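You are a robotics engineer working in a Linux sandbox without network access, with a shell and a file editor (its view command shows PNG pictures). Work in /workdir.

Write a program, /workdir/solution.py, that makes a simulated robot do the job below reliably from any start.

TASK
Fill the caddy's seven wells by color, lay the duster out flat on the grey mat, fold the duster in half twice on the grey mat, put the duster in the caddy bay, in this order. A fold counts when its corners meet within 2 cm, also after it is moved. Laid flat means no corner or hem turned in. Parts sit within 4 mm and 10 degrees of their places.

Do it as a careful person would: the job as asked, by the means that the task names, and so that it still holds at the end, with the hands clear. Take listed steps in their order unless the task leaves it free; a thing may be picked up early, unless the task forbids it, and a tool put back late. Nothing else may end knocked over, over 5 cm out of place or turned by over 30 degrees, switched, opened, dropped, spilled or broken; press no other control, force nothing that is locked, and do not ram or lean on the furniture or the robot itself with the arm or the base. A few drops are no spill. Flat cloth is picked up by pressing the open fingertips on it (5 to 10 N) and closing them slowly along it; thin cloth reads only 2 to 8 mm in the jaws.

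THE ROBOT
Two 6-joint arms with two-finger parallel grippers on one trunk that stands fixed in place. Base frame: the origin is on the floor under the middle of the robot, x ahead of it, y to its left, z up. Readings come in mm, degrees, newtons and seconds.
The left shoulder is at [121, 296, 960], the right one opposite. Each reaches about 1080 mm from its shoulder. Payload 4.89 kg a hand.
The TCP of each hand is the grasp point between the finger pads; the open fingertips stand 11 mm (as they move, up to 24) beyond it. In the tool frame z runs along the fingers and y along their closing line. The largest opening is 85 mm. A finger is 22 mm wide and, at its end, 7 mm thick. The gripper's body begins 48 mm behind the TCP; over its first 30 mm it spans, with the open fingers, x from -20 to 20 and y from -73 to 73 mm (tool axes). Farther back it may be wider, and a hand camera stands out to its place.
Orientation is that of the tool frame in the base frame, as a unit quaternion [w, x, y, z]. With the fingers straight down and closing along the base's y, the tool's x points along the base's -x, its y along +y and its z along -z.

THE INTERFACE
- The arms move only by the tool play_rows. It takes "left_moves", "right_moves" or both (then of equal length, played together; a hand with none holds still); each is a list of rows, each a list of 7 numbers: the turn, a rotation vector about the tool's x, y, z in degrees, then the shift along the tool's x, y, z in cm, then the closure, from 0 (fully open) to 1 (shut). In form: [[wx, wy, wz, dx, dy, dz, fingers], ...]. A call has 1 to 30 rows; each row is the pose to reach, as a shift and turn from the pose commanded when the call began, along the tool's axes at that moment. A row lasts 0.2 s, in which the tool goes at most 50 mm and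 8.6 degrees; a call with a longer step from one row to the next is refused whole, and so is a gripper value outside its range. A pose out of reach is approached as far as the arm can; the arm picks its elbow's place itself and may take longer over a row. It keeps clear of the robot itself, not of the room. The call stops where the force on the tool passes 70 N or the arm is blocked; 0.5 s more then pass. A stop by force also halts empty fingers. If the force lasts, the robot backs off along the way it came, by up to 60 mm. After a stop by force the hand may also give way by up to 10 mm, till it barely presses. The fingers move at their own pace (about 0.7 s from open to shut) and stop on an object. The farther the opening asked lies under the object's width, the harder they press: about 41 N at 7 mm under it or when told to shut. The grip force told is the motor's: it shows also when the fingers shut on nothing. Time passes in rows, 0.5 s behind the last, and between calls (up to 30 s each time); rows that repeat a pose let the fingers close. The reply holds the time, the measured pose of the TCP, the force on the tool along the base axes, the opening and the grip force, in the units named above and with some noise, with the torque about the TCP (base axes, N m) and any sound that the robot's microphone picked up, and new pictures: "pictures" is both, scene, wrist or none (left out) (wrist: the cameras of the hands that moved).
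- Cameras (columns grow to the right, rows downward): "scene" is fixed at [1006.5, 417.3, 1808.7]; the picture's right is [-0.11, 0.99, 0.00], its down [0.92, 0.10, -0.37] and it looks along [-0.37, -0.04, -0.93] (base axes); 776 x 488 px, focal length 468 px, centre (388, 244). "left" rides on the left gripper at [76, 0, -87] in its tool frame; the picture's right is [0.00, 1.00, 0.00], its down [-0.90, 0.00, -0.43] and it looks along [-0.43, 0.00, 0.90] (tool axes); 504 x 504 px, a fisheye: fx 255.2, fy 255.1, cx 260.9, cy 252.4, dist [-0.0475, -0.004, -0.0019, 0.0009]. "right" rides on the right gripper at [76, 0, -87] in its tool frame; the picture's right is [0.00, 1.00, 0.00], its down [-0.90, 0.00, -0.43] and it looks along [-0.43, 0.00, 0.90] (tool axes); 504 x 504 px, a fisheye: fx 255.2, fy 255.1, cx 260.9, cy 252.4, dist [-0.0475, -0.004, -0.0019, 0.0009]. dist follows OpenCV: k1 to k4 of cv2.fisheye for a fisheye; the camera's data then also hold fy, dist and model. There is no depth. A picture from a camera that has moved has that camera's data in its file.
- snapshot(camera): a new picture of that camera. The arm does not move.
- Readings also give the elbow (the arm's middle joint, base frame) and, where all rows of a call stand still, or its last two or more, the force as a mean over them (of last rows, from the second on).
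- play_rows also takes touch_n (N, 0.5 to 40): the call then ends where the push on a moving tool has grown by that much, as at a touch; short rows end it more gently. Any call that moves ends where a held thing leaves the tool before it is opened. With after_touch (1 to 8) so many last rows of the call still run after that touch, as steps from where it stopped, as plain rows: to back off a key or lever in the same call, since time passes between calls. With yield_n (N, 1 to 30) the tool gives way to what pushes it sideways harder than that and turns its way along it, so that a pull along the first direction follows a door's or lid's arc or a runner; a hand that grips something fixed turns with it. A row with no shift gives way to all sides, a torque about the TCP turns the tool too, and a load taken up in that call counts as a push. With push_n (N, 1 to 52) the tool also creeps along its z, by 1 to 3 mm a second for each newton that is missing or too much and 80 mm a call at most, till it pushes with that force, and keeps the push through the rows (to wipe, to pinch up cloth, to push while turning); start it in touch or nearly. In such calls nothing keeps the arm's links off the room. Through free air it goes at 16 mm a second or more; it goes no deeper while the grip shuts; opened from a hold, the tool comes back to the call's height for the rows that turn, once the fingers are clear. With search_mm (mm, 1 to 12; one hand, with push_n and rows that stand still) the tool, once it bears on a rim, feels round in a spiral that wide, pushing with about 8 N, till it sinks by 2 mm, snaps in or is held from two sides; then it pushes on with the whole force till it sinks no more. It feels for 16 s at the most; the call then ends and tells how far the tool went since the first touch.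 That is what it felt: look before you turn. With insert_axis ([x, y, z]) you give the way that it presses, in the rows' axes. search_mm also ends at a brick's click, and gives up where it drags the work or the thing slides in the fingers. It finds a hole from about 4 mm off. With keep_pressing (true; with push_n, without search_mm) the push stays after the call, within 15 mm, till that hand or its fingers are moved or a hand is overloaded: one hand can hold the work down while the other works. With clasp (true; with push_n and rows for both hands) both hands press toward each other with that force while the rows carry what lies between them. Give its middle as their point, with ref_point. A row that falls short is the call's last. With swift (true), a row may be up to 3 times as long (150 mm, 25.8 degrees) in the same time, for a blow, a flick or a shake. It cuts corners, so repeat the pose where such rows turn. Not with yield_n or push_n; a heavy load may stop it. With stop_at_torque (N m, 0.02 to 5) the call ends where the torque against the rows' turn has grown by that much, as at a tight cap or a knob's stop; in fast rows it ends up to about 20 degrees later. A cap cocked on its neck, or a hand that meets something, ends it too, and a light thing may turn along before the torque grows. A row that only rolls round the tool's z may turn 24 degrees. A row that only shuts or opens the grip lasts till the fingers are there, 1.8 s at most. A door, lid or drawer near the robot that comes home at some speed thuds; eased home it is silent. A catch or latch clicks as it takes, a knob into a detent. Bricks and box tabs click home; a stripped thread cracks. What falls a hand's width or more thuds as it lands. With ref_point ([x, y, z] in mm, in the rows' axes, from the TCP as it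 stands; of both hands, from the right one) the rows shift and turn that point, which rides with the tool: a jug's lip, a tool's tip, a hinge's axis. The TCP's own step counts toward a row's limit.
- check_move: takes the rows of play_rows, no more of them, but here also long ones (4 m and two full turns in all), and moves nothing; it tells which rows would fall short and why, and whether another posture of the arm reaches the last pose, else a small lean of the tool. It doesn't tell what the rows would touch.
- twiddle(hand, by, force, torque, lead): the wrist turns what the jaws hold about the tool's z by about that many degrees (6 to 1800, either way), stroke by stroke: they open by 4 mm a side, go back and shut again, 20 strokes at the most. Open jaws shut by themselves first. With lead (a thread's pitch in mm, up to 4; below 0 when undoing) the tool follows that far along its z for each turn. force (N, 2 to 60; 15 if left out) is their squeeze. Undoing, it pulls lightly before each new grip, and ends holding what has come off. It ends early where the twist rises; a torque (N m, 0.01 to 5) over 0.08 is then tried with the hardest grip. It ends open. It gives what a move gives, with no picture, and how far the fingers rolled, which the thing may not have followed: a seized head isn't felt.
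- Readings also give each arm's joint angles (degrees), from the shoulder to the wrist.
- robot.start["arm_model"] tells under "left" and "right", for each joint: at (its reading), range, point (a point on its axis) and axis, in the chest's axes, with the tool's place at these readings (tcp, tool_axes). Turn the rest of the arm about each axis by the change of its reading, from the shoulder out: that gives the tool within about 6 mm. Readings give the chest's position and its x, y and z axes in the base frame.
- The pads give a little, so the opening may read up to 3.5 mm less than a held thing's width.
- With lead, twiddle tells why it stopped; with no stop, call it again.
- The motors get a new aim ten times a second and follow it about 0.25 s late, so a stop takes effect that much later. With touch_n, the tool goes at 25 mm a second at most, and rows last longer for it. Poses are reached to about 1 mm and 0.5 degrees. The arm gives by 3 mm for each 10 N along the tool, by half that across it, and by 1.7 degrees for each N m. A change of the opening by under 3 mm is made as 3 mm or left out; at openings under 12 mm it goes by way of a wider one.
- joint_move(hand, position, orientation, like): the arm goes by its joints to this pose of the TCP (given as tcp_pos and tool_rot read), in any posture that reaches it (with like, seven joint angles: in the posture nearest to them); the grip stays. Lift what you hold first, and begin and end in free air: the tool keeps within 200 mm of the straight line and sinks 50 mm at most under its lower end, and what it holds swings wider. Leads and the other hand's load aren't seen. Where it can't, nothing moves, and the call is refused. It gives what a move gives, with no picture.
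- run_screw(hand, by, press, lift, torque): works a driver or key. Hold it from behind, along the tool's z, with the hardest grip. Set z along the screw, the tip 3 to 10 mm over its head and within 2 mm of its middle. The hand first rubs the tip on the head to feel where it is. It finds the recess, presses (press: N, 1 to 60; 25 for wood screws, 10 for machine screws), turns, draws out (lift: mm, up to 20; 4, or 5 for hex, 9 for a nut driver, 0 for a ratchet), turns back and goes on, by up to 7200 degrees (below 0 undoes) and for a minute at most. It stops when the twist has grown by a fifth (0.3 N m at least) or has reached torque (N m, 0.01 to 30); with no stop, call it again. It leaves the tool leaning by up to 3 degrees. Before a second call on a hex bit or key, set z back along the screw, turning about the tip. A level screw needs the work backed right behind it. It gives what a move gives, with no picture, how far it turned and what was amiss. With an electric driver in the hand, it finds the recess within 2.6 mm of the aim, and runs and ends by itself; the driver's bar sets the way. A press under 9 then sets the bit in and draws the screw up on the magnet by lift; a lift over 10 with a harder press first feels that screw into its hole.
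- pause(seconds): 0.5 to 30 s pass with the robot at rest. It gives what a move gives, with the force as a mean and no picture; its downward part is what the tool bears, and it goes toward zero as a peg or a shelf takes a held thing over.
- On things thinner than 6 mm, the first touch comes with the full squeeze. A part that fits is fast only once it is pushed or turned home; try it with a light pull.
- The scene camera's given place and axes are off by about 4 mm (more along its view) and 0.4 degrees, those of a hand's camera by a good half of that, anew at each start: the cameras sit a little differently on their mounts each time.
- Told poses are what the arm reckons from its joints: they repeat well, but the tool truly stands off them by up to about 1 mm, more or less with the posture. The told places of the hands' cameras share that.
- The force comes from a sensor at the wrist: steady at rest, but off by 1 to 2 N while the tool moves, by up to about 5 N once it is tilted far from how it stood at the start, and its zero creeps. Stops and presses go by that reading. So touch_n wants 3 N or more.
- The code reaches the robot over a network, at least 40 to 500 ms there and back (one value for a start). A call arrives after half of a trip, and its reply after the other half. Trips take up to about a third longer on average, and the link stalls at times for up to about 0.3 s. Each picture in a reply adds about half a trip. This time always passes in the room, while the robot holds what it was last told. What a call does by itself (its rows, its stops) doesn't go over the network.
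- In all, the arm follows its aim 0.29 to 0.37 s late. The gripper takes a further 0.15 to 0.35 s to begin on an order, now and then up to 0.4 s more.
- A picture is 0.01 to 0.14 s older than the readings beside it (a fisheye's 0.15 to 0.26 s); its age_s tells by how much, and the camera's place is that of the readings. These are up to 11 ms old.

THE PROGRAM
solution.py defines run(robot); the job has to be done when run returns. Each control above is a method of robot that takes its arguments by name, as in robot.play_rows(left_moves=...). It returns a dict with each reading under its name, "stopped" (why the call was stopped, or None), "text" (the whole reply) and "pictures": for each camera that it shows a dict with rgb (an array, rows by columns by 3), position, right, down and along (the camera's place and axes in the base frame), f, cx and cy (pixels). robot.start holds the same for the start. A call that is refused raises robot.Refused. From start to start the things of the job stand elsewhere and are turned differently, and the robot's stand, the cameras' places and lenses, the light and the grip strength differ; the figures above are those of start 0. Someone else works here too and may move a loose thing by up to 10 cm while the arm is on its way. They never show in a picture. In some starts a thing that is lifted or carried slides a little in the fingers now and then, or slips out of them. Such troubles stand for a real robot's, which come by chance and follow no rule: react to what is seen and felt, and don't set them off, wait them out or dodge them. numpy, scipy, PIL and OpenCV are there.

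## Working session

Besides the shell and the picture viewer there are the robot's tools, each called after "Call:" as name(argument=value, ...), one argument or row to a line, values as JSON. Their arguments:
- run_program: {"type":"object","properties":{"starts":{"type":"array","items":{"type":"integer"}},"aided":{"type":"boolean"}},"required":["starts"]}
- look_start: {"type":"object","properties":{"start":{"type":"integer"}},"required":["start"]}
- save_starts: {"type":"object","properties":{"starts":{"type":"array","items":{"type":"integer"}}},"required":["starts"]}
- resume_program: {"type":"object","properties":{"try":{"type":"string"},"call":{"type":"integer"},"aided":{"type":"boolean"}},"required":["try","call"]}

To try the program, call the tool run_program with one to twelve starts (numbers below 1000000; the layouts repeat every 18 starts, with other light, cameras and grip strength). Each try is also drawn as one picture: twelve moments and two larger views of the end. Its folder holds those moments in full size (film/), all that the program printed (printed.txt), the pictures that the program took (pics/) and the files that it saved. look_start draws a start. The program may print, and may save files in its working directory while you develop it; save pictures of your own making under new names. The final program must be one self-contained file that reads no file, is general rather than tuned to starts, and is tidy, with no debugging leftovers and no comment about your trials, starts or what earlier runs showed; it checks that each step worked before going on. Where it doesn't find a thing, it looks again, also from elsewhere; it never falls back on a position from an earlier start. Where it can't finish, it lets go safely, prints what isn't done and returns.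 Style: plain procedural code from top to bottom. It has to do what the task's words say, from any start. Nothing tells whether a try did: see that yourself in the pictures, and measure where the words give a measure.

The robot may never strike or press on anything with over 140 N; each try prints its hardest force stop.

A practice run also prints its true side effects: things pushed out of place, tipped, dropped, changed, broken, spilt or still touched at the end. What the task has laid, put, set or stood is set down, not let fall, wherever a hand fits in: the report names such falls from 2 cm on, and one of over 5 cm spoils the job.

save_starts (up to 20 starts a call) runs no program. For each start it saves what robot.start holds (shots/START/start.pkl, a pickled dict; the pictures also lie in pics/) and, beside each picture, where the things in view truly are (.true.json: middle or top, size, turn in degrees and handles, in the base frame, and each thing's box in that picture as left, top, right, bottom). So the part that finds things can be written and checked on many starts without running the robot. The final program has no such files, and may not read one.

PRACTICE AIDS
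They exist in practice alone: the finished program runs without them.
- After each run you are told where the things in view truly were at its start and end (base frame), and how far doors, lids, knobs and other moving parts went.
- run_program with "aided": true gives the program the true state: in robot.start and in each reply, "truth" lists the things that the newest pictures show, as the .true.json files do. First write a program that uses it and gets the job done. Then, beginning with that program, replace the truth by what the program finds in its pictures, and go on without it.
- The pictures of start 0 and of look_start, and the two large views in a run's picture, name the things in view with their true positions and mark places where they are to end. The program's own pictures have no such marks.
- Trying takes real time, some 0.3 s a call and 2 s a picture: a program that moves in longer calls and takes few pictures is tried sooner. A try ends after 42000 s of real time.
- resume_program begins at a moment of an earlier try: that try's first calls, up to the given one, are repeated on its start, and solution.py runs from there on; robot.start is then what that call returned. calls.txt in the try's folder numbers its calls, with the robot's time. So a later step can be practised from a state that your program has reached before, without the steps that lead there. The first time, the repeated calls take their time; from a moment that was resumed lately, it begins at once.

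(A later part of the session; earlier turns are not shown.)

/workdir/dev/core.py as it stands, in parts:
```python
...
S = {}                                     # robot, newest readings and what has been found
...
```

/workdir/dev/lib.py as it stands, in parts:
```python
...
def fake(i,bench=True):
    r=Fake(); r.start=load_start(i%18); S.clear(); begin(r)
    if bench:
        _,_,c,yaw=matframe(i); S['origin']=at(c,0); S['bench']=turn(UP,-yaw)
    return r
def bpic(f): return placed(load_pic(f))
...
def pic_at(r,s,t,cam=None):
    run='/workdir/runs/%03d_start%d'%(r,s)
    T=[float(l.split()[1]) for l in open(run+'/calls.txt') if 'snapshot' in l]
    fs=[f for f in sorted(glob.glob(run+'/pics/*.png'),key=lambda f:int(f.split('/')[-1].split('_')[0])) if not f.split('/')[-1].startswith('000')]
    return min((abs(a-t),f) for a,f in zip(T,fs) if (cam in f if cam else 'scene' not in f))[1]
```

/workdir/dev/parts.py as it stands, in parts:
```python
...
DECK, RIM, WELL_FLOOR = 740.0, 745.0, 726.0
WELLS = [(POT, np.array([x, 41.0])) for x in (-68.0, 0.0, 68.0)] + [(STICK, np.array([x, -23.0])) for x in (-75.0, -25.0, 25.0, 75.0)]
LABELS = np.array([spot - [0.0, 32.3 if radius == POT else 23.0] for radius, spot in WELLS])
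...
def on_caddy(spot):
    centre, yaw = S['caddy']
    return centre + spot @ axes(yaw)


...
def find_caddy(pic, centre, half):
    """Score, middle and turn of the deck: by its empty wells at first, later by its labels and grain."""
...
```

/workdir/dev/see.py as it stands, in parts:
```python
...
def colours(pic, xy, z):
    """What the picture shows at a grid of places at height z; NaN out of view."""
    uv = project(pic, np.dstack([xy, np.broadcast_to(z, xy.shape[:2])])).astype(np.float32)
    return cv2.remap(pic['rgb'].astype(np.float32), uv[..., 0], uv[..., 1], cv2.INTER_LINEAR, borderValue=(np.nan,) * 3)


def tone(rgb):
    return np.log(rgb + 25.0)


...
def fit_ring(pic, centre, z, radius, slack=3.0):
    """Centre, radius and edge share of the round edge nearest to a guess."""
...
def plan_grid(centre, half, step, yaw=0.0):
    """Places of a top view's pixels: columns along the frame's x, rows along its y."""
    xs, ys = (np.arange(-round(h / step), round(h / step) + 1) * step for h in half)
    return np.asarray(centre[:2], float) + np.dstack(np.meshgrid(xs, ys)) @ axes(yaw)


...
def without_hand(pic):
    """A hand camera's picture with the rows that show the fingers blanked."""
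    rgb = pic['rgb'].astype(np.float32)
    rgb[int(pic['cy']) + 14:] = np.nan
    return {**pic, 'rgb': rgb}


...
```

```bash
cd /workdir/dev; wc -l core.py kin.py see.py parts.py cloth.py bench.py job.py; cat parts.py
```

```text
  152 core.py
   95 kin.py
  135 see.py
  452 parts.py
  865 cloth.py
   48 bench.py
   71 job.py
 1818 total


# ---------------------------------------------------------------- the caddy

POT, STICK = 19.5, 9.5                     # radii
PART_HEIGHT = {POT: 52.0, STICK: 50.0}
DECK, RIM, WELL_FLOOR = 740.0, 745.0, 726.0
WELLS = [(POT, np.array([x, 41.0])) for x in (-68.0, 0.0, 68.0)] + [(STICK, np.array([x, -23.0])) for x in (-75.0, -25.0, 25.0, 75.0)]
LABELS = np.array([spot - [0.0, 32.3 if radius == POT else 23.0] for radius, spot in WELLS])
DECK_HALF = np.array([99.0, 68.0])
BAY_HALF = 93.0
BAY = np.array([0.0, -154.0])              # places on the caddy are told from the middle of its deck
LIFT = 64.0                                # carries a part over the others
FREE_SPOT = np.array([60.0, -60.0])        # on the mat, in easy reach


def on_caddy(spot):
    centre, yaw = S['caddy']
    return centre + spot @ axes(yaw)


def over_caddy(places, spare=0.0):
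    centre, yaw = S['caddy']
    local = (places - centre) @ axes(yaw).T
    return (abs(local[..., 0]) < DECK_HALF[0] + spare) & (local[..., 1] < DECK_HALF[1] + spare) & (local[..., 1] > BAY[1] - DECK_HALF[0] - spare)


def near_wells(spare):
    grid = plan_grid((0, 0), DECK_HALF, 2.5)
    return np.any([dist(grid, spot) < radius + spare for radius, spot in WELLS], axis=0)


def find_caddy(pic, centre, half):
    """Score, middle and turn of the deck: by its empty wells at first, later by its labels and grain."""
    grid = plan_grid(centre, half, 2.5)
    pattern = S.get('deck', contrast(np.where(near_wells(0.5), 25.0, 120.0)[..., None], 5.0))
    field = contrast(colours(pic, grid, DECK), 5.0)
    yaw = best_match(field, grid, pattern, np.arange(0, 360, 5))[2]
    return best_match(field, grid, pattern, yaw + np.arange(-4, 5))


def sight_caddy(hand):
    """Finds the caddy with the hand's camera, looking round its last known place."""
    for shift in [(0.0, 0.0), (-60.0, 0.0), (0.0, 80.0), (0.0, -80.0), (-160.0, 0.0)]:
        spot = S['caddy'][0] + shift
        pic = look_from(hand, spot, 1000.0)
        score, centre, yaw = find_caddy(without_hand(pic), spot, (240.0, 240.0))
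        log('sight_caddy', round(score, 2), centre, yaw) #DBG
        if score > 0.4:
            S['caddy'] = centre, yaw
            if dist(centre, spot) < 75.0:
                return pic
    raise Trouble('the caddy is not to be seen')


def read_caddy(hand):
    """Measures the empty deck, corrects the camera's place along its view by the deck's size, and reads the labels' colours."""
    for attempt in range(6):
        pic = sight_caddy(hand)
        rings = [fit_ring(pic, on_caddy(spot), DECK, radius + 0.5, 5.0) for radius, spot in WELLS]
        good = [(ring[0], spot) for ring, (_, spot) in zip(rings, WELLS) if ring[2] > 0.65]
        if len(good) < 4:
            S['caddy'] = S['caddy'][0] + 30.0 * heading(120.0 * attempt), S['caddy'][1]
            continue
        seen, drawn = (np.array([complex(*g[k]) for g in good]) for k in (0, 1))
        scale, shift = np.polyfit(drawn, seen, 1)
        S['caddy'] = centre, yaw = np.array([shift.real, shift.imag]), np.degrees(np.angle(scale))
        too_high = (pic['position'][2] - DECK) * (1.0 - 1.0 / abs(scale))
        S['lens_shift'][hand][2] -= too_high / pic['along'][2]
        log('read_caddy', len(good), centre, round(yaw, 2), round(too_high, 1)) #DBG
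        if abs(too_high) < 1.0:
            break
    else:
        raise Trouble('the wells are not to be made out')
    S['deck'] = contrast(colours(pic, plan_grid(centre, DECK_HALF, 2.5, yaw), DECK), 5.0) * ~near_wells(7.0)
    borders = plan_grid((0, 0), (18.0, 6.5), 0.5)[[0, 1, -2, -1]]
    S['labels'] = [tone(np.nanmedian(colours(pic, on_caddy(spot + borders), DECK), axis=(0, 1))) for spot in LABELS]
    log('labels', (np.exp(S['labels']) - 25).round().astype(int).tolist()) #DBG


def label_gap(tones, k):
    return 1.5 * np.percentile(colour_gap(tones, S['labels'][k], 0.17), 35)


def matches(tones, k, allowance):
    """Whether some tones are those of well k's label rather than of another well of its size."""
    gaps = [label_gap(tones, j) if well[0] == WELLS[k][0] else np.inf for j, well in enumerate(WELLS)]
    log('  colour', k, np.round(gaps, 2)) #DBG
    return gaps[k] <= min(gaps) + allowance and gaps[k] < 0.6


def top_tones(pic, xy, z, radius):
    return np.nan_to_num(tone(colours(pic, plan_grid(xy, (radius / 2, radius / 2), 1.0), z)))


def unfilled_wells(hand):
    pic = sight_caddy(hand)
    return {k for k, (radius, spot) in enumerate(WELLS)
            if not matches(top_tones(pic, on_caddy(spot), WELL_FLOOR + PART_HEIGHT[radius], radius), k, 0.15)}


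# ---------------------------------------------------------------- finding the parts

def outline(pic, centre, axis, radius):
    """Points just inside and just outside a part's outline, as the camera casts it on the level of its middle."""
    side = unit(np.cross(axis, [0.3, 0.5, 0.8]))
    ring = radius * heading(np.arange(0.0, 360.0, 15.0)).T @ [side, np.cross(axis, side)]
    rays = centre - pic['position'] + np.concatenate([ring + axis * PART_HEIGHT[radius] / 2, ring - axis * PART_HEIGHT[radius] / 2])
    cast = rays[:, :2] / rays[:, 2:] * (centre - pic['position'])[2] + (pic['position'] - centre)[:2]
    hull = cv2.convexHull(np.float32(cast))[:, 0]
    hull = np.vstack([hull, hull[:1]])
    arc = np.r_[0.0, np.cumsum(dist(hull[1:], hull[:-1]))]
    points = np.column_stack([np.interp(np.arange(32) / 32 * arc[-1], arc, c) for c in hull.T])
    outward = (np.roll(points, -1, 0) - np.roll(points, 1, 0))[:, ::-1] * [1.0, -1.0]
    outward /= np.linalg.norm(outward, axis=1, keepdims=True)
    return np.concatenate([points - 3.0 * outward, points + 2.2 * outward, 0.4 * points[::2]])


def outline_fit(pic, spots, z, axis, radius):
    """How well a part's outline follows edges of the picture at each of some close places, and the tones inside it."""
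    seen = tone(colours(pic, spots[:, None] + outline(pic, at(spots.mean(0), z), axis, radius), z))
    inner, outer = seen[:, :32], seen[:, 32:64]
    along = sum(np.minimum(colour_gap(side, np.roll(side, 1, 1)), colour_gap(side, np.roll(side, -1, 1))) for side in (inner, outer))
    edges = np.nan_to_num(np.maximum(colour_gap(inner, outer) - along, 0.0))
    return np.tanh(edges / 0.12).mean(1), np.nan_to_num(np.concatenate([inner, seen[:, 64:]], 1))


def cloth_like(pic, xy, z):
    """Whether a place and much of what is round it are as yellow as the duster, whose folds can pass for parts."""
    yellow = yellowness(colours(pic, plan_grid(xy, (30.0, 30.0), 3.0), z)) > 0.36
    return yellow[9:12, 9:12].mean() > 0.5 and yellow.mean() > 0.4


def find_parts(pic, centre, half, radius, lying, before=None):
    """Likely parts of one size in a stretch of the bench: fit, place, tones and the bearing of a lying one.
    What looks the same in an earlier picture counts for less."""
    z = TABLE + (radius if lying else PART_HEIGHT[radius] / 2)
    axis = lambda yaw: at(heading(yaw), 0.0) if lying else UP
    found = []
    for tile in plan_grid(centre, half, 39.0).reshape(-1, 2):
        spots = plan_grid(tile, (18.0, 18.0), 3.0).reshape(-1, 2)
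        for yaw in range(0, 180, 15) if lying else [0]:
            fit = outline_fit(pic, spots, z, axis(yaw), radius)[0]
            found.append((fit.max(), spots[fit.argmax()], yaw))
    parts = []
    for rough, spot, yaw in sorted(found, key=lambda f: -f[0]):
        if rough > 0.4 and (spot < WALLS - radius + 8.0).all() and all(dist(spot, part[1]) > 1.5 * radius for part in parts):
            spots = plan_grid(spot, (4.0, 4.0), 1.0).reshape(-1, 2)
            fits = [(*outline_fit(pic, spots, z, axis(a), radius), a) for a in (yaw + np.arange(-10, 11, 2.5) if lying else [0])]
            fit, own, yaw = max(fits, key=lambda f: f[0].max())
            best = fit.argmax()
            stale = before is not None and np.median(abs(outline_fit(before, spots, z, axis(yaw), radius)[1] - own)[best].max(1)) < 0.1
            parts.append((float(fit[best]) - 0.4 * stale - 0.33 * cloth_like(pic, spot, z), spots[best], own[best], yaw))
    return [part for part in parts if dist(on_caddy(LABELS), part[1]).min() > 12.0]


def place_parts(pic, spot, wanted, lost, before, duds, doubt):
    """The likeliest place of each wanted part in a picture of the bench, and whether it has fallen over.
    A fallen or lost one has to fit better by `doubt`, and a place counts for less each time it was tried in vain."""
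    taken = [on_caddy(well) for k, (_, well) in enumerate(WELLS) if k not in wanted]
    seen = []
    for radius in {WELLS[k][0] for k in wanted}:
        seen += [(radius, False, *part) for part in find_parts(pic, spot, (280.0, 240.0), radius, False) if not over_caddy(part[1])]
        if before:
            seen += [(radius, True, fit - 0.2 * over_caddy(xy), xy, own, yaw)
                     for fit, xy, own, yaw in find_parts(pic, spot, (240.0, 200.0), radius, True, before)
                     if all(dist(xy, well) > 22.0 for well in taken)]
    tries = lambda k, xy: sum(j == k and dist(xy, dud) < 20.0 for j, dud in duds)
    cost = np.array([[label_gap(own, k) - fit + doubt * (fallen or k in lost) + 0.15 * tries(k, xy) if radius == WELLS[k][0] else 9.0
                      for radius, fallen, fit, xy, own, _ in seen] + [-0.25] * len(wanted) for k in wanted])
    log('survey', len(seen), [(wanted[i], '|_'[seen[j][1]], seen[j][3].round().astype(int).tolist(), round(cost[i, j], 2), round(min([c for c, s in zip(cost[i], seen) if dist(s[3], seen[j][3]) > 30] + [0]), 2)) for i, j in zip(*linear_sum_assignment(cost)) if j < len(seen)]) #DBG
    return {wanted[i]: (seen[j][3], seen[j][1]) for i, j in zip(*linear_sum_assignment(cost)) if j < len(seen)}


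def see_part(pic, k, xy):
    """Part k from close above: its place and, if it lies on its side, its bearing. None if it isn't there."""
    radius = WELLS[k][0]
    top = TABLE + PART_HEIGHT[radius]
    spots = plan_grid(xy, (14.0, 14.0), 1.0).reshape(-1, 2)
    middle, size, clear = fit_ring(pic, spots[outline_fit(pic, spots, (TABLE + top) / 2, UP, radius)[0].argmax()], top, radius - 0.4, 2.5)
    clear -= 0.33 * cloth_like(pic, middle, top)
    log(' close', middle, round(size, 1), round(clear, 2)) #DBG
    stands = clear > 0.55 and abs(size - radius + 0.4) < 1.3 and matches(top_tones(pic, middle, top, radius), k, 0.05)
    if not (stands and clear > 0.75):
        for fit, place, own, yaw in sorted(find_parts(pic, xy, (0.0, 0.0), radius, True), key=lambda part: -part[0]):
            log(' lying', round(fit, 2), place, yaw) #DBG
            if fit > 0.6 + 0.2 * over_caddy(place) and matches(own, k, 0.1):
                return place, yaw
    return (middle, None) if stands else None


# ---------------------------------------------------------------- handling the parts

def holding_pose(xy, top, R):
    """The TCP's place where the pads hold an upright part just under its top."""
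    return at(xy, top - 8.0) - 10.0 * R[:, 2]


def finger_room(xy, yaw, half_width, others):
    """Least gap between the opened fingers at a part and its neighbours."""
    gap = 99.0
    for spot, size in others:
        along, across = axes(yaw) @ (spot - xy)
        gap = min(gap, np.hypot(along - np.clip(along, -24.0, 12.0), max(abs(abs(across) - half_width - 13.0) - 5.0, 0.0)) - size)
    return gap


def grip_cost(free, gap):
    return max(0.0, 20.0 - free) + 100 * (free < 0) + 3 * max(0.0, 8.0 - gap) + 50 * (gap < 1)


def plan_carry(hand, k, xy, others, tilts=(35.0, 27.0, 43.0), sides=(True, False)):
    """Headings of the tool at the part and at its well, and the tilt that it keeps between them."""
    radius, well = WELLS[k][0], on_caddy(WELLS[k][1])
    plans = []
    for tilt in tilts:
        best = {}
        for at_well, spot in enumerate((xy, well)):
            for yaw in np.arange(0.0, 360.0, 6.0):
                R = reach_rot(yaw, tilt)
                p = holding_pose(spot, TABLE + PART_HEIGHT[radius], R)
                spare, roll, _ = posture(hand, p, R)
                free = min(margin(hand, p + shift, R) for shift in (0.0 * UP, LIFT * UP - at_well * at(3 * radius * heading(yaw), 0.0)))
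                gap = 99.0 if at_well else finger_room(xy, yaw, radius, others)
                cost = abs(abs(roll) - 140.0) / 10 + grip_cost(min(free, 570.0 - spare), gap)
                best[at_well, roll > 0] = min(best.get((at_well, roll > 0), (np.inf, 0.0)), (cost, yaw))
        for side in sides:
            (pick_cost, pick_yaw), (well_cost, well_yaw) = best[0, side], best[1, side]
            plans.append((pick_cost + well_cost + abs(tilt - 35.0) / 2 + 6 * (not side), pick_yaw, well_yaw, tilt))
    log(' plan', k, np.round(min(plans), 1)) #DBG
    return min(plans)[1:]


def holds(hand, size):
    return S['opening'][hand] == 0.0 and abs(width(hand) - size) < 5.0


def take(hand, size):
    """Shuts the fingers, and opens them again unless they meet a thing of this size."""
    opening = S['opening'][hand]
    move(hand, (None, None, 0.0))
    if not holds(hand, size):
        move(hand, (None, None, opening))


def set_down(hand, p, R, opening):
    """Lowers what the hand holds till it bears, lets go and rises."""
    move(hand, (at(p, pose(hand)[0][2]), R), (p + 22.0 * UP, R), speed=120.0)
    move(hand, (p - 6.0 * UP, R, None, 8), touch_n=4.0)
    move(hand, (None, None, opening, 4))
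    move(hand, (p + LIFT * UP, R), speed=110.0)


def pick_part(hand, radius, xy, R):
    """Grips the standing part under the hand and lifts it over the others."""
    p = holding_pose(xy, TABLE + PART_HEIGHT[radius], R)
    move(hand, (p + 34.0 * UP, R, 2 * radius + 16.0))
    if move(hand, (p, R), touch_n=6.0):
        take(hand, 2 * radius)
    move(hand, (p + LIFT * UP, R), speed=110.0)
    return holds(hand, 2 * radius)


def sight_well(hand, k, yaw, R):
    """Brings the held part up to well k and measures the well's middle; None if it isn't where it was."""
    radius, spot = WELLS[k]
    travel(hand, holding_pose(on_caddy(spot) - (10.0 + 2.6 * radius) * heading(yaw), TABLE + PART_HEIGHT[radius], R) + LIFT * UP, R, speed=160.0)
    if not holds(hand, 2 * radius):
        return None
    well, size, clear = fit_ring(look(hand), on_caddy(spot), DECK, radius + 0.4, 5.0)
    log(' well', well - on_caddy(spot), round(size, 2), round(clear, 2)) #DBG
    if clear < 0.65 or abs(size - radius - 0.3) > 1.0:
        return None
    S['caddy'] = well - spot @ axes(S['caddy'][1]), S['caddy'][1]
    return well


def seat_part(hand, radius, well, yaw, R):
    """Lowers the held part into a well, trying round the aim where it meets the rim."""
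    for shift in [(0.0, 0.0)] + [r * heading(yaw + a) for r in (1.2, 2.4) for a in (0, 180, 60, 240, 120, 300)]:
        p = holding_pose(well + shift, TABLE + PART_HEIGHT[radius], R)
        height = pose(hand)[0][2]
        move(hand, (at(p, height), R), (at(p, min(height, p[2] + RIM - TABLE + 12.0)), R), (None, None, None, 2), speed=120.0)
        if not holds(hand, 2 * radius):
            return False
        move(hand, (p + 2.0 * UP, R, None, 10), touch_n=4.0)
        foot = pose(hand)[0][2] - p[2] + TABLE
        log(' peck', np.round(shift, 1), round(foot, 1), width(hand)) #DBG
        if foot < RIM - 7.0 and holds(hand, 2 * radius):
            move(hand, (None, None, 2 * radius + 14.0, 3))
            move(hand, (p + LIFT * UP, R), speed=110.0)
            return True
        move(hand, (pose(hand)[0] + 6.0 * UP, R))
    move(hand, (p + LIFT * UP, R), speed=110.0)
    return False


def lying_pose(xy, level, R, opening):
    """The TCP's place with the lowest corner of the pads just above the bench under a lying part."""
    corner = finger_length(opening) * R[:, 2] - 11.0 * np.clip(2.0 * R[2, 0], -1.0, 1.0) * R[:, 0]
    return at(xy - corner[:2], level + 1.5 - finger_length(opening) * R[2, 2] + 11.0 * abs(R[2, 0]))


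def grip_lying(hand, xy, R, size, spare):
    """Feels down to whatever a lying part rests on, grips the part and lifts it."""
    p = lying_pose(xy, TABLE, R, size)
    travel(hand, p + 75.0 * UP, R, size + spare)
    move(hand, (p + 50.0 * UP, R))
    move(hand, (p - 8.0 * UP, R, None, 12), touch_n=4.0)
    move(hand, (pose(hand)[0] + 3.0 * UP, R))
    take(hand, size)
    move(hand, (pose(hand)[0] + 60.0 * UP, R), speed=100.0)
    return holds(hand, size)


def lid_end(pic, xy, yaw):
    """+1 if a lying pot's lid, which is wider than its body, points along `yaw`, else -1."""
    widths = []
    for end in (1.0, -1.0):
        grid = plan_grid(xy + 20.0 * end * heading(yaw), (2.5, POT + 5.0), 0.25, yaw)
        profile = np.nan_to_num(np.sqrt(colours(pic, grid, MAT_TOP + POT))).mean(1)
        edge = np.linalg.norm(profile[6:] - profile[:-6], axis=1)
        widths.append(len(edge) - 40 + edge[-40:].argmax() - edge[:40].argmax())
    log(' lid', np.array(widths) / 4) #DBG
    return 1.0 if widths[0] >= widths[1] else -1.0


def plan_lying_grip(hand, radius, xy, yaw, others):
    """Turn from the part's bearing, tilt and width of a grip that fits beside the neighbours: across the part or by its ends."""
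    if not over_caddy(xy):
        rim = plan_grid(on_caddy(BAY * 0.6), (100.0, 160.0), 10.0, S['caddy'][1])
        others = others + [(spot, 2.0) for spot in np.concatenate([rim[0], rim[-1], rim[:, 0], rim[:, -1]]) if dist(spot, xy) < 90.0]
    grips = []
    for square in (0.0, 90.0, 180.0, 270.0):
        size = PART_HEIGHT[radius] if square % 180 else 2 * radius
        for askew in (0.0, 12.0, -12.0, 22.0, -22.0):
            gap = finger_room(xy, yaw + square + askew, size / 2 + abs(askew) / 4, others)
            for tilt in np.arange(-24.0, 43.0, 6.0):
                R = reach_rot(yaw + square + askew, tilt)
                p = lying_pose(xy, TABLE, R, size)
                free = min(margin(hand, p, R), margin(hand, p + 75.0 * UP, R))
                grips.append((grip_cost(free, gap) + abs(tilt) / 4 + abs(askew) / 2 + size / 8, square, askew, tilt, size))
    log(' lying grip', np.round(min(grips), 1)) #DBG
    return min(grips)[1:]


def stand_up(hand, k, xy, yaw, top_end, others):
    """Takes a fallen part to the mat and stands it up there; tells its place, or None if the fingers lost it."""
    radius = WELLS[k][0]
    square, askew, tilt, size = plan_lying_grip(hand, radius, xy, yaw, others)
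    if not grip_lying(hand, xy, reach_rot(yaw + square + askew, tilt), size, 14.0 + abs(askew) / 2):
        return None
    spot, across = FREE_SPOT, bearing(FREE_SPOT - shoulder(hand)[:2]) - 100.0
    roll = posture(hand, *pose(hand))[1]
    turns = [(a, reach_rot(a + square, tilt)) for a in (across, across + 180.0)]
    laid, R = min(turns, key=lambda t: abs(posture(hand, at(spot, 800.0), t[1])[1] - roll) + 999 * (margin(hand, at(spot, 800.0), t[1]) < 0))
    p = lying_pose(spot, MAT_TOP, R, size)
    travel(hand, at(p, max(pose(hand)[0][2], p[2] + 60.0)), R, speed=160.0)
    if not holds(hand, size):
        return None
    set_down(hand, p, R, size + 14.0)

    pic = look_from(hand, spot, 900.0, 85.0)
    seen = see_part(pic, k, spot)
    if seen is None or seen[1] is None:
        return None
    xy, yaw = seen
    top_end = lid_end(pic, xy, yaw) if radius == POT else top_end * np.sign(heading(yaw) @ heading(laid))
    down = yaw + 90.0 + 90.0 * top_end
    R = reach_rot(down, 45.0)
    if not grip_lying(hand, xy - 4.0 * heading(down), R, 2 * radius, 14.0):
        return None
    middle = R.T @ (at(xy, MAT_TOP + radius + 60.0) - pose(hand)[0])
    R = reach_rot(down, -45.0)
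    move(hand, (at(xy, MAT_TOP + PART_HEIGHT[radius] / 2 + 45.0) - R @ middle, R, None, 14))
    if not holds(hand, 2 * radius):
        return None
    set_down(hand, at(xy, MAT_TOP + PART_HEIGHT[radius] / 2) - R @ middle, R, 2 * radius + 20.0)
    return xy


def carry_to_well(hand, k, xy, R, well_yaw, tilt):
    """Takes a standing part to its well and seats it; where that fails, the hand ends empty."""
    radius = WELLS[k][0]
    if not pick_part(hand, radius, xy, R):
        return False
    if dbg_drop(hand, k): return False #DBG
    for _ in range(3):
        well = sight_well(hand, k, well_yaw, reach_rot(well_yaw, tilt))
        if well is not None or not holds(hand, 2 * radius):
            break
        sight_caddy(hand)
        well_yaw = plan_carry(hand, k, xy, [], [tilt], [posture(hand, *pose(hand))[1] > 0])[1]
    if well is not None and seat_part(hand, radius, well, well_yaw, reach_rot(well_yaw, tilt)):
        return True
    if holds(hand, 2 * radius):
        travel(hand, holding_pose(xy, TABLE + PART_HEIGHT[radius], R) + LIFT * UP, R, speed=160.0)
        set_down(hand, holding_pose(xy, TABLE + PART_HEIGHT[radius], R), R, 2 * radius + 16.0)
    return False


def search_views(home, near):
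    """Places to look over, the likeliest first, each with the doubt that a fallen part has to overcome: clear sightings come first."""
    spots = home + np.array([(0, 0), (0, -200), (-220, -200), (120, 40), (-200, 0), (160, -220), (0, 60), (-380, -180)])
    spots = sorted(spots, key=lambda spot: dist(spot, near) + 100.0 * (dist(spot, home) > 0.0))
    return [(spot, doubt) for doubt in (0.35, 0.05) for spot in spots]


def fill_wells(hand):
    read_caddy(hand)
    wanted, places, duds, fell_from, before = set(range(len(WELLS))), {}, [], {}, None
    home = (S['caddy'][0] + [MAT_HALF[0] - 60.0, MAT_HALF[1] + 60.0]) / 2
    views = search_views(home, home)
    for _ in range(100):
        if not places:
            wanted = wanted or unfilled_wells(hand)
            if not wanted or not views:
                break
            spot, doubt = views.pop(0)
            pic = without_hand(look_from(hand, spot, 1090.0, 0.0))
            places, before = place_parts(pic, spot, sorted(wanted), fell_from, before, duds, doubt), before or pic
            continue
        k = min(places, key=lambda j: dist(places[j][0], shoulder(hand)) + 999 * places[j][1] * (1 - 2 * over_caddy(places[j][0])))
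        radius, expected = WELLS[k][0], places.pop(k)[0]
        others = [(spot, 25.0 if fallen else WELLS[j][0]) for j, (spot, fallen) in places.items()]
        pick_yaw, well_yaw, tilt = plan_carry(hand, k, expected, others)
        R = reach_rot(pick_yaw, tilt)
        travel(hand, holding_pose(expected, TABLE + PART_HEIGHT[radius], R) + LIFT * UP, R, 2 * radius + 36.0)
        seen = see_part(look(hand), k, expected)
        if seen is None:
            duds.append((k, expected))
            continue
        xy, lying = seen
        if lying is None:
            dbg_part(xy, R) #DBG
            fell_from[k] = xy
            if carry_to_well(hand, k, xy, R, well_yaw, tilt):
                wanted.remove(k)
                views = search_views(home, home)
                continue
        else:
            stood = stand_up(hand, k, xy, lying, np.sign(heading(lying) @ (xy - fell_from.get(k, xy)) + 1e-6), others)
            if stood is not None:
                places[k] = stood, False
                dbg_parts() #DBG
                continue
            duds.append((k, expected))
        log('LOST', k, pose(hand)[0], width(hand)); dbg_parts() #DBG
        places, views = {}, search_views(home, pose(hand)[0] if S['opening'][hand] == 0.0 else home)
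        sight_caddy(hand)
    if wanted:
        raise Trouble('%d of the wells are not filled' % len(wanted))
```

```bash
cd /workdir/dev; cat see.py; cat lib.py; cat t83.py; sed -n 150,330p ../runs/164_start262/calls.txt | awk '{printf "%s:%s:%s  ", $1,$2,substr($4,1,4)}'
```

```text
def project(pic, points):
    """Pixels of points given in the base frame."""
    d = np.asarray(points, float) - pic['position']
    x, y, z = d @ pic['right'], d @ pic['down'], d @ pic['along']
    if pic.get('model') == 'fisheye':
        r = np.hypot(x, y) + 1e-9
        t = np.arctan2(r, z)
        k = np.polyval([*pic['dist'][::-1], 1.0], t * t) * t / r
        k = np.where(t < 1.08, k, 1e3)
    else:
        k = 1.0 / np.maximum(z, 1e-3)
    return np.stack([pic['cx'] + pic['f'] * k * x, pic['cy'] + pic.get('fy', pic['f']) * k * y], -1)


def colours(pic, xy, z):
    """What the picture shows at a grid of places at height z; NaN out of view."""
    uv = project(pic, np.dstack([xy, np.broadcast_to(z, xy.shape[:2])])).astype(np.float32)
    return cv2.remap(pic['rgb'].astype(np.float32), uv[..., 0], uv[..., 1], cv2.INTER_LINEAR, borderValue=(np.nan,) * 3)


def tone(rgb):
    return np.log(rgb + 25.0)


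def yellowness(rgb):
    return np.nan_to_num((rgb[..., :2].min(-1) - rgb[..., 2]) / (rgb[..., :2].max(-1) + 20.0))


def fit_ring(pic, centre, z, radius, slack=3.0):
    """Centre, radius and edge share of the round edge nearest to a guess."""
    centre = np.array(centre[:2], float)
    rays = heading(np.arange(0, 360, 5.0)).T
    for reach in (slack, 1.5):
        radii = radius + np.arange(-reach - 0.5, reach + 0.6, 0.125)
        patch = np.nan_to_num(np.sqrt(colours(pic, centre + rays[:, None] * radii[None, :, None], z)))
        edge = np.linalg.norm(patch[:, 8:] - patch[:, :-8], axis=2)
        edge = cv2.GaussianBlur(edge, (7, 1), 1.5)
        found, strength = radii[4:-4][edge.argmax(1)], edge.max(1)
        A = np.column_stack([rays, np.ones(len(rays))])
        trust = np.minimum(strength / 1.0, 1.0)
        fit = np.array([0.0, 0.0, np.median(found)])
        for scale in (reach, 1.0, 0.5, 0.3, 0.3, 0.3):
            w = trust / (1 + ((A @ fit - found) / scale) ** 2) + 1e-6
            fit = np.linalg.lstsq(A * w[:, None], found * w, rcond=None)[0]
        centre, radius = centre + fit[:2], fit[2]
    return centre, radius, float(np.mean((abs(A @ fit - found) < 0.6) & (strength > 0.25)))


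def plan_grid(centre, half, step, yaw=0.0):
    """Places of a top view's pixels: columns along the frame's x, rows along its y."""
    xs, ys = (np.arange(-round(h / step), round(h / step) + 1) * step for h in half)
    return np.asarray(centre[:2], float) + np.dstack(np.meshgrid(xs, ys)) @ axes(yaw)


def contrast(image, blur):
    """Light and dark against the surroundings, from -1 to 1; 0 out of view."""
    grey = tone(image.mean(2))
    seen = np.isfinite(grey).astype(np.float32)
    grey = np.nan_to_num(grey)
    around = cv2.GaussianBlur(grey, (0, 0), blur) / (cv2.GaussianBlur(seen, (0, 0), blur) + 1e-6)
    return (np.tanh((grey - around) / 0.15) * seen).astype(np.float32)


def best_match(field, grid, pattern, yaws):
    """Score, place and turn at which a pattern fits a top view best."""
    side = int(np.hypot(*pattern.shape)) // 2
    middle = (np.array(pattern.shape[::-1]) - 1) / 2
    best = (-1.0, None, None)
    for yaw in yaws:
        A = axes(yaw).T
        turned = cv2.warpAffine(pattern, np.column_stack([A, side - A @ middle]), (2 * side + 1, 2 * side + 1))
        score = cv2.filter2D(field, -1, turned, borderType=cv2.BORDER_CONSTANT) / np.sum(pattern ** 2)
        spot = np.unravel_index(score.argmax(), score.shape)
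        best = max(best, (float(score[spot]), grid[spot], float(yaw)), key=lambda b: b[0])
    return best


def mat_edges(pic, centre, yaw, slack):
    """Points on the mat's outline near a guess of it, with the outward direction there."""
    along = np.linspace(-0.9, 0.9, 30)
    sides = np.array([[1.0, 0.0], [0.0, 1.0], [-1.0, 0.0], [0.0, -1.0]])
    spots = np.concatenate([(side + along[:, None] * side[::-1]) * MAT_HALF for side in sides]) @ axes(yaw) + centre
    outward = np.repeat(sides, len(along), axis=0)
    steps = np.arange(-slack - 3, slack + 3.1, 0.5)
    strip = colours(pic, spots[:, None] + (outward @ axes(yaw))[:, None] * steps[None, :, None], MAT_TOP).mean(2)
    rise = cv2.GaussianBlur(np.nan_to_num(strip[:, 12:] - strip[:, :-12]), (9, 1), 2.0)
    good = (rise.max(1) > 25) & np.isfinite(strip).all(1)
    return (spots + outward @ axes(yaw) * steps[6:-6][rise.argmax(1)][:, None])[good], outward[good]


def fit_mat(pic, centre, yaw):
    """The mat's middle, turn and apparent scale from its outline, and the share of the outline that fits."""
    for slack in (14.0, 6.0):
        points, outward = mat_edges(pic, centre, yaw, slack)
        if len(points) < 20:
            return centre, yaw, 1.0, 0.0
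        miss = lambda v: np.sum((points - v[:2]) @ axes(v[2]).T * outward, 1) - abs(outward) @ MAT_HALF * v[3]
        fit = least_squares(miss, [*centre, yaw, 1.0], loss='cauchy', f_scale=1.5).x
        centre, yaw = fit[:2], fit[2]
    return centre, yaw, fit[3], np.sum(abs(miss(fit)) < 2.5) / 120


def find_mat(pic):
    grid = plan_grid((750.0, 150.0), (600.0, 800.0), 6.0)
    drawn = np.where((abs(plan_grid((0, 0), MAT_HALF + 36, 6.0)) < MAT_HALF).all(2), 60.0, 160.0)
    _, centre, yaw = best_match(contrast(colours(pic, grid, MAT_TOP), 3.0), grid, contrast(drawn[..., None], 3.0), np.arange(0, 180, 3))
    return fit_mat(pic, centre, yaw if heading(yaw + 90.0) @ centre > 0 else yaw - 180.0)


def without_hand(pic):
    """A hand camera's picture with the rows that show the fingers blanked."""
    rgb = pic['rgb'].astype(np.float32)
    rgb[int(pic['cy']) + 14:] = np.nan
    return {**pic, 'rgb': rgb}


def true_up(hand, pic):
    """Corrects the hand camera's sideways place by the seam between the shut fingers: a dark line with like pads on both sides."""
    p, R = pose(hand)
    across, along = np.meshgrid(np.arange(-12.5, 12.5, 0.1), np.arange(-2.0, 16.0))
    points = p + np.dstack([np.full_like(across, 11.0), across, along]) @ R.T
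    profile = ndimage.gaussian_filter1d(tone(colours(pic, points[..., :2], points[..., 2])).mean((0, 2)), 3.0)
    around = np.lib.stride_tricks.sliding_window_view(profile, 141)
    dip = np.minimum(around[:, 45], around[:, 95]) - around[:, 70] - abs(around - around[:, ::-1]).mean(1)
    if dip.max() > 0.1:
        S['lens_shift'][hand][0] -= across[0, 70 + dip.argmax()]
    log('true_up', hand, dip.max().round(2), S['lens_shift'][hand][0].round(1)) #DBG


def colour_gap(a, b, shade=0.4):
    """Difference of two tones, in which light and shade count by this share only."""
    d = a - b
    return np.linalg.norm(d - (1.0 - shade) * d.mean(-1, keepdims=True), axis=-1)
import sys,glob,re
sys.path.insert(0,'/workdir/dev')
from util import load_start,truth,load_pic,ortho,save,grid
for _f in ('core','kin','see','parts','cloth'): exec(open('/workdir/dev/%s.py'%_f).read())
np.set_printoptions(precision=2,suppress=True,linewidth=170)
def matframe(i):
    m=[x for x in truth(i%18) if x['name']=='grey mat'][0]; c=np.array(m['top'][:2]); E=np.array([heading(m['yaw']),heading(m['yaw']+90)])
    return (lambda x,y: c+np.array([x,y])@E),(lambda p:E@(np.array(p[:2])-c)),c,m['yaw']
def pics(run,kind='wrist'):
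    fs=sorted(glob.glob(run+'/pics/*.png'),key=lambda f:int(f.split('/')[-1].split('_')[0]))
    return [f for f in fs if ('scene' in f)==(kind=='scene') and not f.split('/')[-1].startswith('000')]
class Fake: pass
def fake(i,bench=True):
    r=Fake(); r.start=load_start(i%18); S.clear(); begin(r)
    if bench:
        _,_,c,yaw=matframe(i); S['origin']=at(c,0); S['bench']=turn(UP,-yaw)
    return r
def bpic(f): return placed(load_pic(f))
def log(*a): print(*a)
np.set_printoptions(legacy='1.25')
def pic_at(r,s,t,cam=None):
    run='/workdir/runs/%03d_start%d'%(r,s)
    T=[float(l.split()[1]) for l in open(run+'/calls.txt') if 'snapshot' in l]
    fs=[f for f in sorted(glob.glob(run+'/pics/*.png'),key=lambda f:int(f.split('/')[-1].split('_')[0])) if not f.split('/')[-1].startswith('000')]
    return min((abs(a-t),f) for a,f in zip(T,fs) if (cam in f if cam else 'scene' not in f))[1]
# offline: surveys of a run with the new rule
import sys
from lib import *
r,s=map(int,sys.argv[1:3]); fake(s); L=open('/workdir/runs/%d_start%d/log.txt'%(r,s)).read().split('\n')
S['labels']=tone(np.array(eval([l for l in L if 'labels' in l][0][11:]),float)); S['caddy']=np.array([510.,36.]),0.
T=[int(l.split()[0]) for l in L if ' survey ' in l]; P=lambda t:without_hand(bpic(pic_at(r,s,t-1)))
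before=P(T[0]); home=(S['caddy'][0]+[140,280])/2
place_parts(before,home,list(range(7)),{},None,[],0.35)
for t in T[1:int(sys.argv[3])]:
    pic=P(t); spot=pic['position'][:2]+pic['along'][:2]*0+90*unit(-pic['down'][:2]); print(t,spot.round(),end=' '); place_parts(pic,spot,[3,5],{3,5},before,[],0.35)
print([l for l in L if ' parts [' in l][5])
150:259.5:play  151:259.7:snap  152:265.1:play  153:266.1:play  154:266.2:snap  155:272.6:play  156:273.6:play  157:273.7:snap  158:280.4:play  159:281.4:play  160:281.5:snap  161:283.2:play  162:284.9:play  163:285.9:play  164:289.4:play  165:290.4:play  166:290.6:snap  167:292.8:play  168:293.8:play  169:293.9:snap  170:298.9:play  171:299.9:play  172:300.0:snap  173:305.1:play  174:306.1:play  175:306.2:snap  176:312.0:play  177:313.0:play  178:313.1:snap  179:320.2:play  180:322.0:play  181:322.2:snap  182:328.1:play  183:329.1:play  184:329.2:snap  185:335.4:play  186:336.3:play  187:336.5:snap  188:341.6:play  189:342.6:play  190:342.7:snap  191:349.1:play  192:350.1:play  193:350.2:snap  194:356.8:play  195:357.8:play  196:358.0:snap  197:359.7:play  198:361.3:play  199:362.3:play  200:365.9:play  201:366.9:play  202:367.0:snap  203:369.3:play  204:370.3:play  205:370.4:snap  206:375.4:play  207:376.4:play  208:376.6:snap  209:383.0:play  210:384.0:play  211:384.1:snap  212:385.9:play  213:387.7:play  214:388.6:play  215:392.2:play  216:393.2:play  217:393.3:snap  218:395.7:play  219:396.7:play  220:396.8:snap  221:402.0:play  222:403.0:play  223:403.1:snap  224:409.4:play  225:410.4:play  226:410.5:snap  227:412.2:play  228:413.4:play  229:414.4:play  230:417.8:play  231:418.7:play  232:418.9:snap  233:421.2:play  234:422.1:play  235:422.3:snap  236:427.4:play  237:428.4:play  238:428.5:snap  239:433.7:play  240:434.7:play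  241:434.9:snap  242:440.6:play  243:441.6:play  244:441.7:snap  245:448.8:play  246:450.6:play  247:450.8:snap  248:457.0:play  249:458.0:play  250:458.1:snap  251:465.1:play  252:466.1:play  253:466.2:snap  254:471.5:play  255:472.5:play  256:472.6:snap  257:479.0:play  258:480.0:play  259:480.1:snap  260:486.8:play  261:487.8:play  262:487.9:snap  263:489.7:play  264:491.4:play  265:492.4:play  266:496.0:play  267:497.0:play  268:497.1:snap  269:499.4:play  270:500.4:play  271:500.5:snap  272:505.6:play  273:506.6:play  274:506.7:snap  275:512.9:play  276:513.9:play  277:514.0:snap  278:515.8:play  279:517.5:play  280:518.5:play  281:522.1:play  282:523.1:play  283:523.2:snap  284:525.5:play  285:526.5:play  286:526.6:snap  287:531.7:play  288:532.7:play  289:532.9:snap  290:537.9:play  291:538.9:play  292:539.1:snap  293:544.7:play  294:545.7:play  295:545.8:snap  296:552.2:play  297:553.1:play  298:553.3:snap  299:559.6:play  300:560.6:play  301:560.7:snap  302:567.6:play  303:568.6:play  304:568.7:snap  305:574.8:play  306:576.7:play  307:576.8:snap  308:583.2:play  309:584.2:play  310:584.4:snap  311:591.2:play  312:592.2:play  313:592.4:snap  314:594.1:play  315:595.9:play  316:596.8:play  317:600.3:play  318:601.3:play  319:601.5:snap  320:604.6:play  321:606.5:play  322:606.6:snap  323:611.6:play  324:612.6:play  325:612.8:snap  326:618.5:play  327:619.5:play  328:619.6:snap  329:621.3:play  330:623.1:play  
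```

```bash
cd /workdir/dev; cat core.py job.py; ls ../runs/164_start262 ../runs/164_start262/pics | head -40
```

```text
import itertools

import cv2
import numpy as np
from scipy import ndimage
from scipy.optimize import least_squares, linear_sum_assignment
from scipy.spatial.transform import Rotation

HANDS = ('left', 'right')
UP = np.array([0.0, 0.0, 1.0])
LENS = np.array([76.0, 0.0, -87.0])        # hand camera, tool frame
TABLE, MAT_TOP = 720.0, 722.0
MAT_HALF = np.array([200.0, 220.0])
WALLS = np.array([715.0, 345.0])           # at the bench's end and behind it, from the mat's middle
ARM_RADIUS = 65.0
HAND_BULK = np.array([[85.0, 0.0, -92.0], [0.0, 62.0, -58.0], [0.0, -62.0, -58.0]])

S = {}                                     # robot, newest readings and what has been found


class Trouble(Exception):
    """A step that can't be finished."""


# ---------------------------------------------------------------- geometry

def unit(v):
    v = np.asarray(v, float)
    return v / (np.linalg.norm(v) + 1e-12)


def dist(a, b):
    return np.linalg.norm(np.asarray(a)[..., :2] - np.asarray(b)[..., :2], axis=-1)


def at(xy, z):
    return np.array([xy[0], xy[1], z], float)


def heading(deg):
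    return np.array([np.cos(np.radians(deg)), np.sin(np.radians(deg))])


def bearing(v):
    return float(np.degrees(np.arctan2(v[1], v[0])))


def wrap(deg):
    return (deg + 180.0) % 360.0 - 180.0


def axes(deg):
    """Rows: the x and y directions of a frame turned by `deg`."""
    return np.array([heading(deg), heading(deg + 90.0)])


def turn(axis, deg):
    x, y, z = unit(axis)
    K = np.array([[0.0, -z, y], [z, 0.0, -x], [-y, x, 0.0]])
    return np.eye(3) + np.sin(np.radians(deg)) * K + (1.0 - np.cos(np.radians(deg))) * K @ K


def tool_rot(yaw, tilt=0.0):
    """Fingers down, camera behind them as seen along `yaw`, fingertips swung forward by `tilt`."""
    return turn(UP, yaw) @ turn([0, 1, 0], 180.0 - tilt)


def reach_rot(yaw, tilt):
    """Fingertips swung toward `yaw` by `tilt`, with the camera above them."""
    return tool_rot(yaw + 180.0, -tilt)


# ---------------------------------------------------------------- readings and moves, in the bench's frame

def to_bench(p):
    return S['bench'] @ (np.asarray(p, float) - S['origin'])


def note(reply):
    S['now'].update({k: v for k, v in reply.items() if k != 'pictures'})
    return reply


def pose(hand):
    w, x, y, z = S['now'][hand + '_tool_rot']
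    return to_bench(S['now'][hand + '_tcp_pos']), S['bench'] @ Rotation.from_quat([x, y, z, w]).as_matrix()


def width(hand):
    return S['now'][hand + '_grip_width']


def closure(opening):
    return float(np.clip(1.0 - opening / 85.0, 0.0, 1.0))


def finger_length(opening):
    """How far the fingertips stand beyond the TCP."""
    return float(np.interp(opening, [0, 20, 42, 60, 85], [23.5, 23.3, 21.8, 18.5, 10.7]))


def sample(hand, stops, speed):
    """Poses and openings, one for each row, along straight legs through `stops` (place, rotation, opening, rows)."""
    p, R = pose(hand)
    w = S['opening'][hand]
    rows = []
    for stop in stops:
        q, Q, v, n = (old if new is None else new for old, new in zip((p, R, w, 1), (*stop, None, None, None)))
        spin = Rotation.from_matrix(R.T @ Q).as_rotvec()
        n = int(np.ceil(max(n, np.linalg.norm(q - p) / (0.2 * speed), np.degrees(np.linalg.norm(spin)) / 8.0)))
        rows += [(p + t * (q - p), R @ Rotation.from_rotvec(t * spin).as_matrix(), w + t * (v - w)) for t in np.arange(1, n + 1) / n]
        p, R, w = q, Q, v
    return rows


def play(tracks, **options):
    """Plays the rows of one or both hands; tells whether they all ran."""
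    n = max(len(track) for track in tracks.values())
    for first in range(0, n, 30):
        moves = {}
        for hand, track in tracks.items():
            p, R = pose(hand)
            rows = (track + [track[-1]] * n)[first:min(first + 30, n)]
            moves[hand + '_moves'] = [[*np.degrees(Rotation.from_matrix(R.T @ Q).as_rotvec()).tolist(),
                                       *(R.T @ (q - p) / 10).tolist(), closure(w)] for q, Q, w in rows]
            S['opening'][hand] = rows[-1][2]
        reply = note(S['robot'].play_rows(**moves, **options))
        if reply['stopped'] or 'short by' in reply['text']:
            if not options: log('SHORT', (reply['stopped'] or '')[:70], [l[-130:] for l in reply['text'].split('\n') if 'short by' in l]) #DBG
            return False
    return True


def move(hand, *stops, speed=220.0, **options):
    return play({hand: sample(hand, stops, speed)}, **options)


def placed(pic):
    """A picture with its camera's place and axes in the bench's frame."""
    return {**pic, 'position': to_bench(pic['position']), **{k: S['bench'] @ pic[k] for k in ('right', 'down', 'along')}}


def snap(camera):
    pic = placed(note(S['robot'].snapshot(camera=camera))['pictures'][camera])
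    pic['position'] = pic['position'] + S['lens_shift'][camera] @ [pic['right'], pic['down'], pic['along']]
    return pic


def begin(robot):
    S.update(robot=robot, now=dict(robot.start), origin=np.zeros(3), bench=np.eye(3), arms=read_arms(robot.start))
    S['opening'] = {hand: width(hand) for hand in HANDS}
    S['lens_shift'] = {camera: np.zeros(3) for camera in (*HANDS, 'scene')}


def fold_and_stow():
    """Takes the doubled duster on to the bay, step by step, as long as it lies well folded. Tells whether it is stowed."""
    S['flap'] = PIN
    for _ in range(7):
        ring = survey()
        if share(ring) > 0.6 or ring[:, 0].mean() > MAT_HALF[0]:
            return False
        long_side, loose_corner, z = (SIDE, 135.0, MAT_TOP + 3.0) if share(ring) > 0.37 else (SIDE / 2, -135.0, MAT_TOP + 6.0)
        ring = measured(ring, z)
        if not well_folded(ring, long_side, loose_corner, z):
            return False
        if long_side == SIDE:
            if not fold_again(ring):
                return False
        elif stow(ring):
            return well_folded(in_bay(), SIDE / 2, 135.0, WELL_FLOOR + 5.0)
    return False


def put_duster_away():
    """Lays the duster flat, folds it twice and stows it; where a step doesn't come out right, begins again."""
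    for again in itertools.count():
        fold_once(lay_flat(again > 0))
        if fold_and_stow():
            log('#DONE') #DBG
            if V.get('forever'): continue #DBG
            break
    if late():
        print("Perhaps not done: the folded duster's corners may not meet")


def set_down_loads():
    """Puts whatever a hand still holds down on the mat."""
    for hand in HANDS:
        if S['opening'][hand] == 0.0 and width(hand) > 0.8:
            p, R = pose(hand)
            travel(hand, at(FREE_SPOT, p[2]), R, speed=160.0)
            set_down(hand, holding_pose(FREE_SPOT, MAT_TOP + PART_HEIGHT[STICK], R), R, width(hand) + 20.0)


def run(robot):
    begin(robot)
    V.update(@V@); globals().update(TOO_LATE=V.get('until', TOO_LATE)) #DBG
    if V.get('mix') and int(robot.start['pictures']['scene']['position'][0] * 10) % 10 < V['mix']: V['wells'] = 1; DROP.extend([5, 5, 1, 3]); globals().update(put_duster_away=lambda: 0, true_bench=lambda h: 0) #DBG
    if not V.get('wells', 1): globals().update(fill_wells=lambda h: 0, unfilled_wells=lambda h: 0) #DBG
    left_to_do = ["filling the caddy's wells", 'laying the duster flat, folding it twice and putting it in the bay']
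    try:
        find_bench()
        other = HANDS[S['lead'] == 'left']
        park(other)
        move(other, (None, None, 0.0, 5))
        true_up(other, look(other))
        true_up(S['lead'], look_from(S['lead'], S['caddy'][0], 1000.0, 0.0))
        fill_wells(S['lead'])
        del left_to_do[0]
        log('WELLS'); dbg_parts() #DBG
        true_bench(S['lead'])
        put_duster_away()
        left_to_do.clear()
        if unfilled_wells(S['lead']):
            print('Not done: a well is no longer filled')
    except (Trouble, robot.Refused) as trouble:
        print('Not done: %s (%s)' % ('; '.join(left_to_do) or 'the last look at the wells', trouble))
        log('TROUBLE', trouble) #DBG
        set_down_loads()
    if 'lead' in S:
        for hand in HANDS + HANDS:
            park(hand)
    log('END', time.time() - T0) #DBG
../runs/164_start262:
calls.txt
film
film.png
pics
printed.txt
solution.py

../runs/164_start262/pics:
000_left.json
000_left.png
000_right.json
000_right.png
000_scene.json
000_scene.png
001_scene.json
001_scene.png
006_left.json
006_left.png
010_right.json
010_right.png
013_right.json
013_right.png
017_right.json
017_right.png
020_right.json
020_right.png
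024_right.json
024_right.png
033_right.json
033_right.png
042_right.json
042_right.png
051_right.json
051_right.png
060_right.json
060_right.png
069_right.json
069_right.png
078_right.json
```

```bash
cd /workdir/dev; cat > t90.py <<'E'
from lib import *
r,s=164,262
fake(s)
S['caddy']=(np.array([508.,42.]),0.)
pic=bpic(pic_at(r,s,19.6))
score,centre,yaw=find_caddy(without_hand(pic),S['caddy'][0],(240.,240.)); S['caddy']=centre,yaw
rings = [fit_ring(pic, on_caddy(spot), DECK, radius + 0.5, 5.0) for radius, spot in WELLS]
good = [(ring[0], spot) for ring, (_, spot) in zip(rings, WELLS) if ring[2] > 0.65]
seen, drawn = (np.array([complex(*g[k]) for g in good]) for k in (0, 1))
scale, shift = np.polyfit(drawn, seen, 1)
S['caddy'] = centre, yaw = np.array([shift.real, shift.imag]), np.degrees(np.angle(scale))
print(S['caddy'],abs(scale),(pic['position'][2] - DECK) * (1.0 - 1.0 / abs(scale)))
sh=-(pic['position'][2] - DECK) * (1.0 - 1.0 / abs(scale))/pic['along'][2]
def P(t):
    p=bpic(pic_at(r,s,t)); p['position']=p['position']+sh*p['along']; return p
pic=P(19.6)
borders = plan_grid((0, 0), (18.0, 6.5), 0.5)[[0, 1, -2, -1]]
S['labels'] = [tone(np.nanmedian(colours(pic, on_caddy(spot + borders), DECK), axis=(0, 1))) for spot in LABELS]
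print((np.exp(S['labels']) - 25).round().astype(int).tolist())
for t in (281.5,358,384.1,410.5,487.9,514,592.4):
  for dt in (0,9):
    p=P(t+dt); print(t+dt,p['position'].round(),p['along'].round(2))
for t in (290.6,):
    p=P(t)
import sys
T=[float(l.split()[1]) for l in open('/workdir/runs/164_start262/calls.txt') if 'snapshot' in l]
for t in T:
    p=P(t)
    if p['position'][2]<1000 and t>190: print('close',t,p['position'].round(),p['along'].round(2))
E
python3 t90.py
```

```text
(array([512.51,  39.97]), 0.03585322464417397) 1.018247369457408 4.662880234443981
[[200, 209, 198], [87, 130, 104], [71, 92, 126], [201, 189, 106], [126, 75, 59], [96, 79, 54], [56, 58, 51]]
281.5 [107. 264. 953.] [-0.03  0.27 -0.96]
290.5 [476. -28. 995.] [-0.09 -0.21 -0.97]
358 [108. 264. 955.] [-0.03  0.26 -0.96]
367 [480. -24. 993.] [-0.1  -0.21 -0.97]
384.1 [110. 265. 957.] [-0.03  0.25 -0.97]
393.1 [478. -27. 995.] [-0.1  -0.22 -0.97]
410.5 [111. 265. 958.] [-0.03  0.26 -0.96]
419.5 [478. -27. 992.] [-0.1  -0.21 -0.97]
487.9 [107. 264. 955.] [-0.03  0.27 -0.96]
496.9 [478. -26. 996.] [-0.09 -0.21 -0.97]
514 [111. 265. 958.] [-0.03  0.26 -0.97]
523 [476. -28. 993.] [-0.09 -0.21 -0.97]
592.4 [107. 264. 955.] [-0.03  0.27 -0.96]
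601.4 [477. -26. 995.] [-0.09 -0.21 -0.97]
close 193.5 [190. 253. 946.] [ 0.06  0.3  -0.95]
close 205.3 [110. 265. 952.] [-0.03  0.28 -0.96]
close 213.7 [480. -22. 994.] [-0.1  -0.21 -0.97]
close 281.5 [107. 264. 953.] [-0.03  0.27 -0.96]
close 290.6 [476. -28. 995.] [-0.09 -0.21 -0.97]
close 358.0 [108. 264. 955.] [-0.03  0.26 -0.96]
close 367.0 [480. -24. 993.] [-0.1  -0.21 -0.97]
close 384.1 [110. 265. 957.] [-0.03  0.25 -0.97]
close 393.3 [478. -27. 995.] [-0.1  -0.22 -0.97]
close 410.5 [111. 265. 958.] [-0.03  0.26 -0.96]
close 418.9 [478. -27. 992.] [-0.1  -0.21 -0.97]
close 487.9 [107. 264. 955.] [-0.03  0.27 -0.96]
close 497.1 [478. -26. 996.] [-0.09 -0.21 -0.97]
close 514.0 [111. 265. 958.] [-0.03  0.26 -0.97]
close 523.2 [476. -28. 993.] [-0.09 -0.21 -0.97]
close 592.4 [107. 264. 955.] [-0.03  0.27 -0.96]
close 601.5 [477. -26. 995.] [-0.09 -0.21 -0.97]
close 619.6 [111. 265. 957.] [-0.03  0.26 -0.97]
close 628.6 [476. -28. 994.] [-0.1  -0.21 -0.97]
close 645.7 [110. 265. 957.] [-0.03  0.26 -0.97]
close 654.7 [478. -27. 996.] [-0.09 -0.21 -0.97]
close 721.5 [107. 264. 954.] [-0.04  0.27 -0.96]
close 730.3 [482. -24. 993.] [-0.1  -0.21 -0.97]
close 794.3 [108. 264. 954.] [-0.03  0.27 -0.96]
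close 803.3 [478. -26. 994.] [-0.09 -0.21 -0.97]
close 820.9 [113. 266. 954.] [-0.03  0.27 -0.96]
close 829.8 [476. -28. 994.] [-0.1  -0.21 -0.97]
close 891.5 [110. 265. 950.] [-0.03  0.28 -0.96]
close 899.7 [479. -25. 996.] [-0.1  -0.22 -0.97]
```

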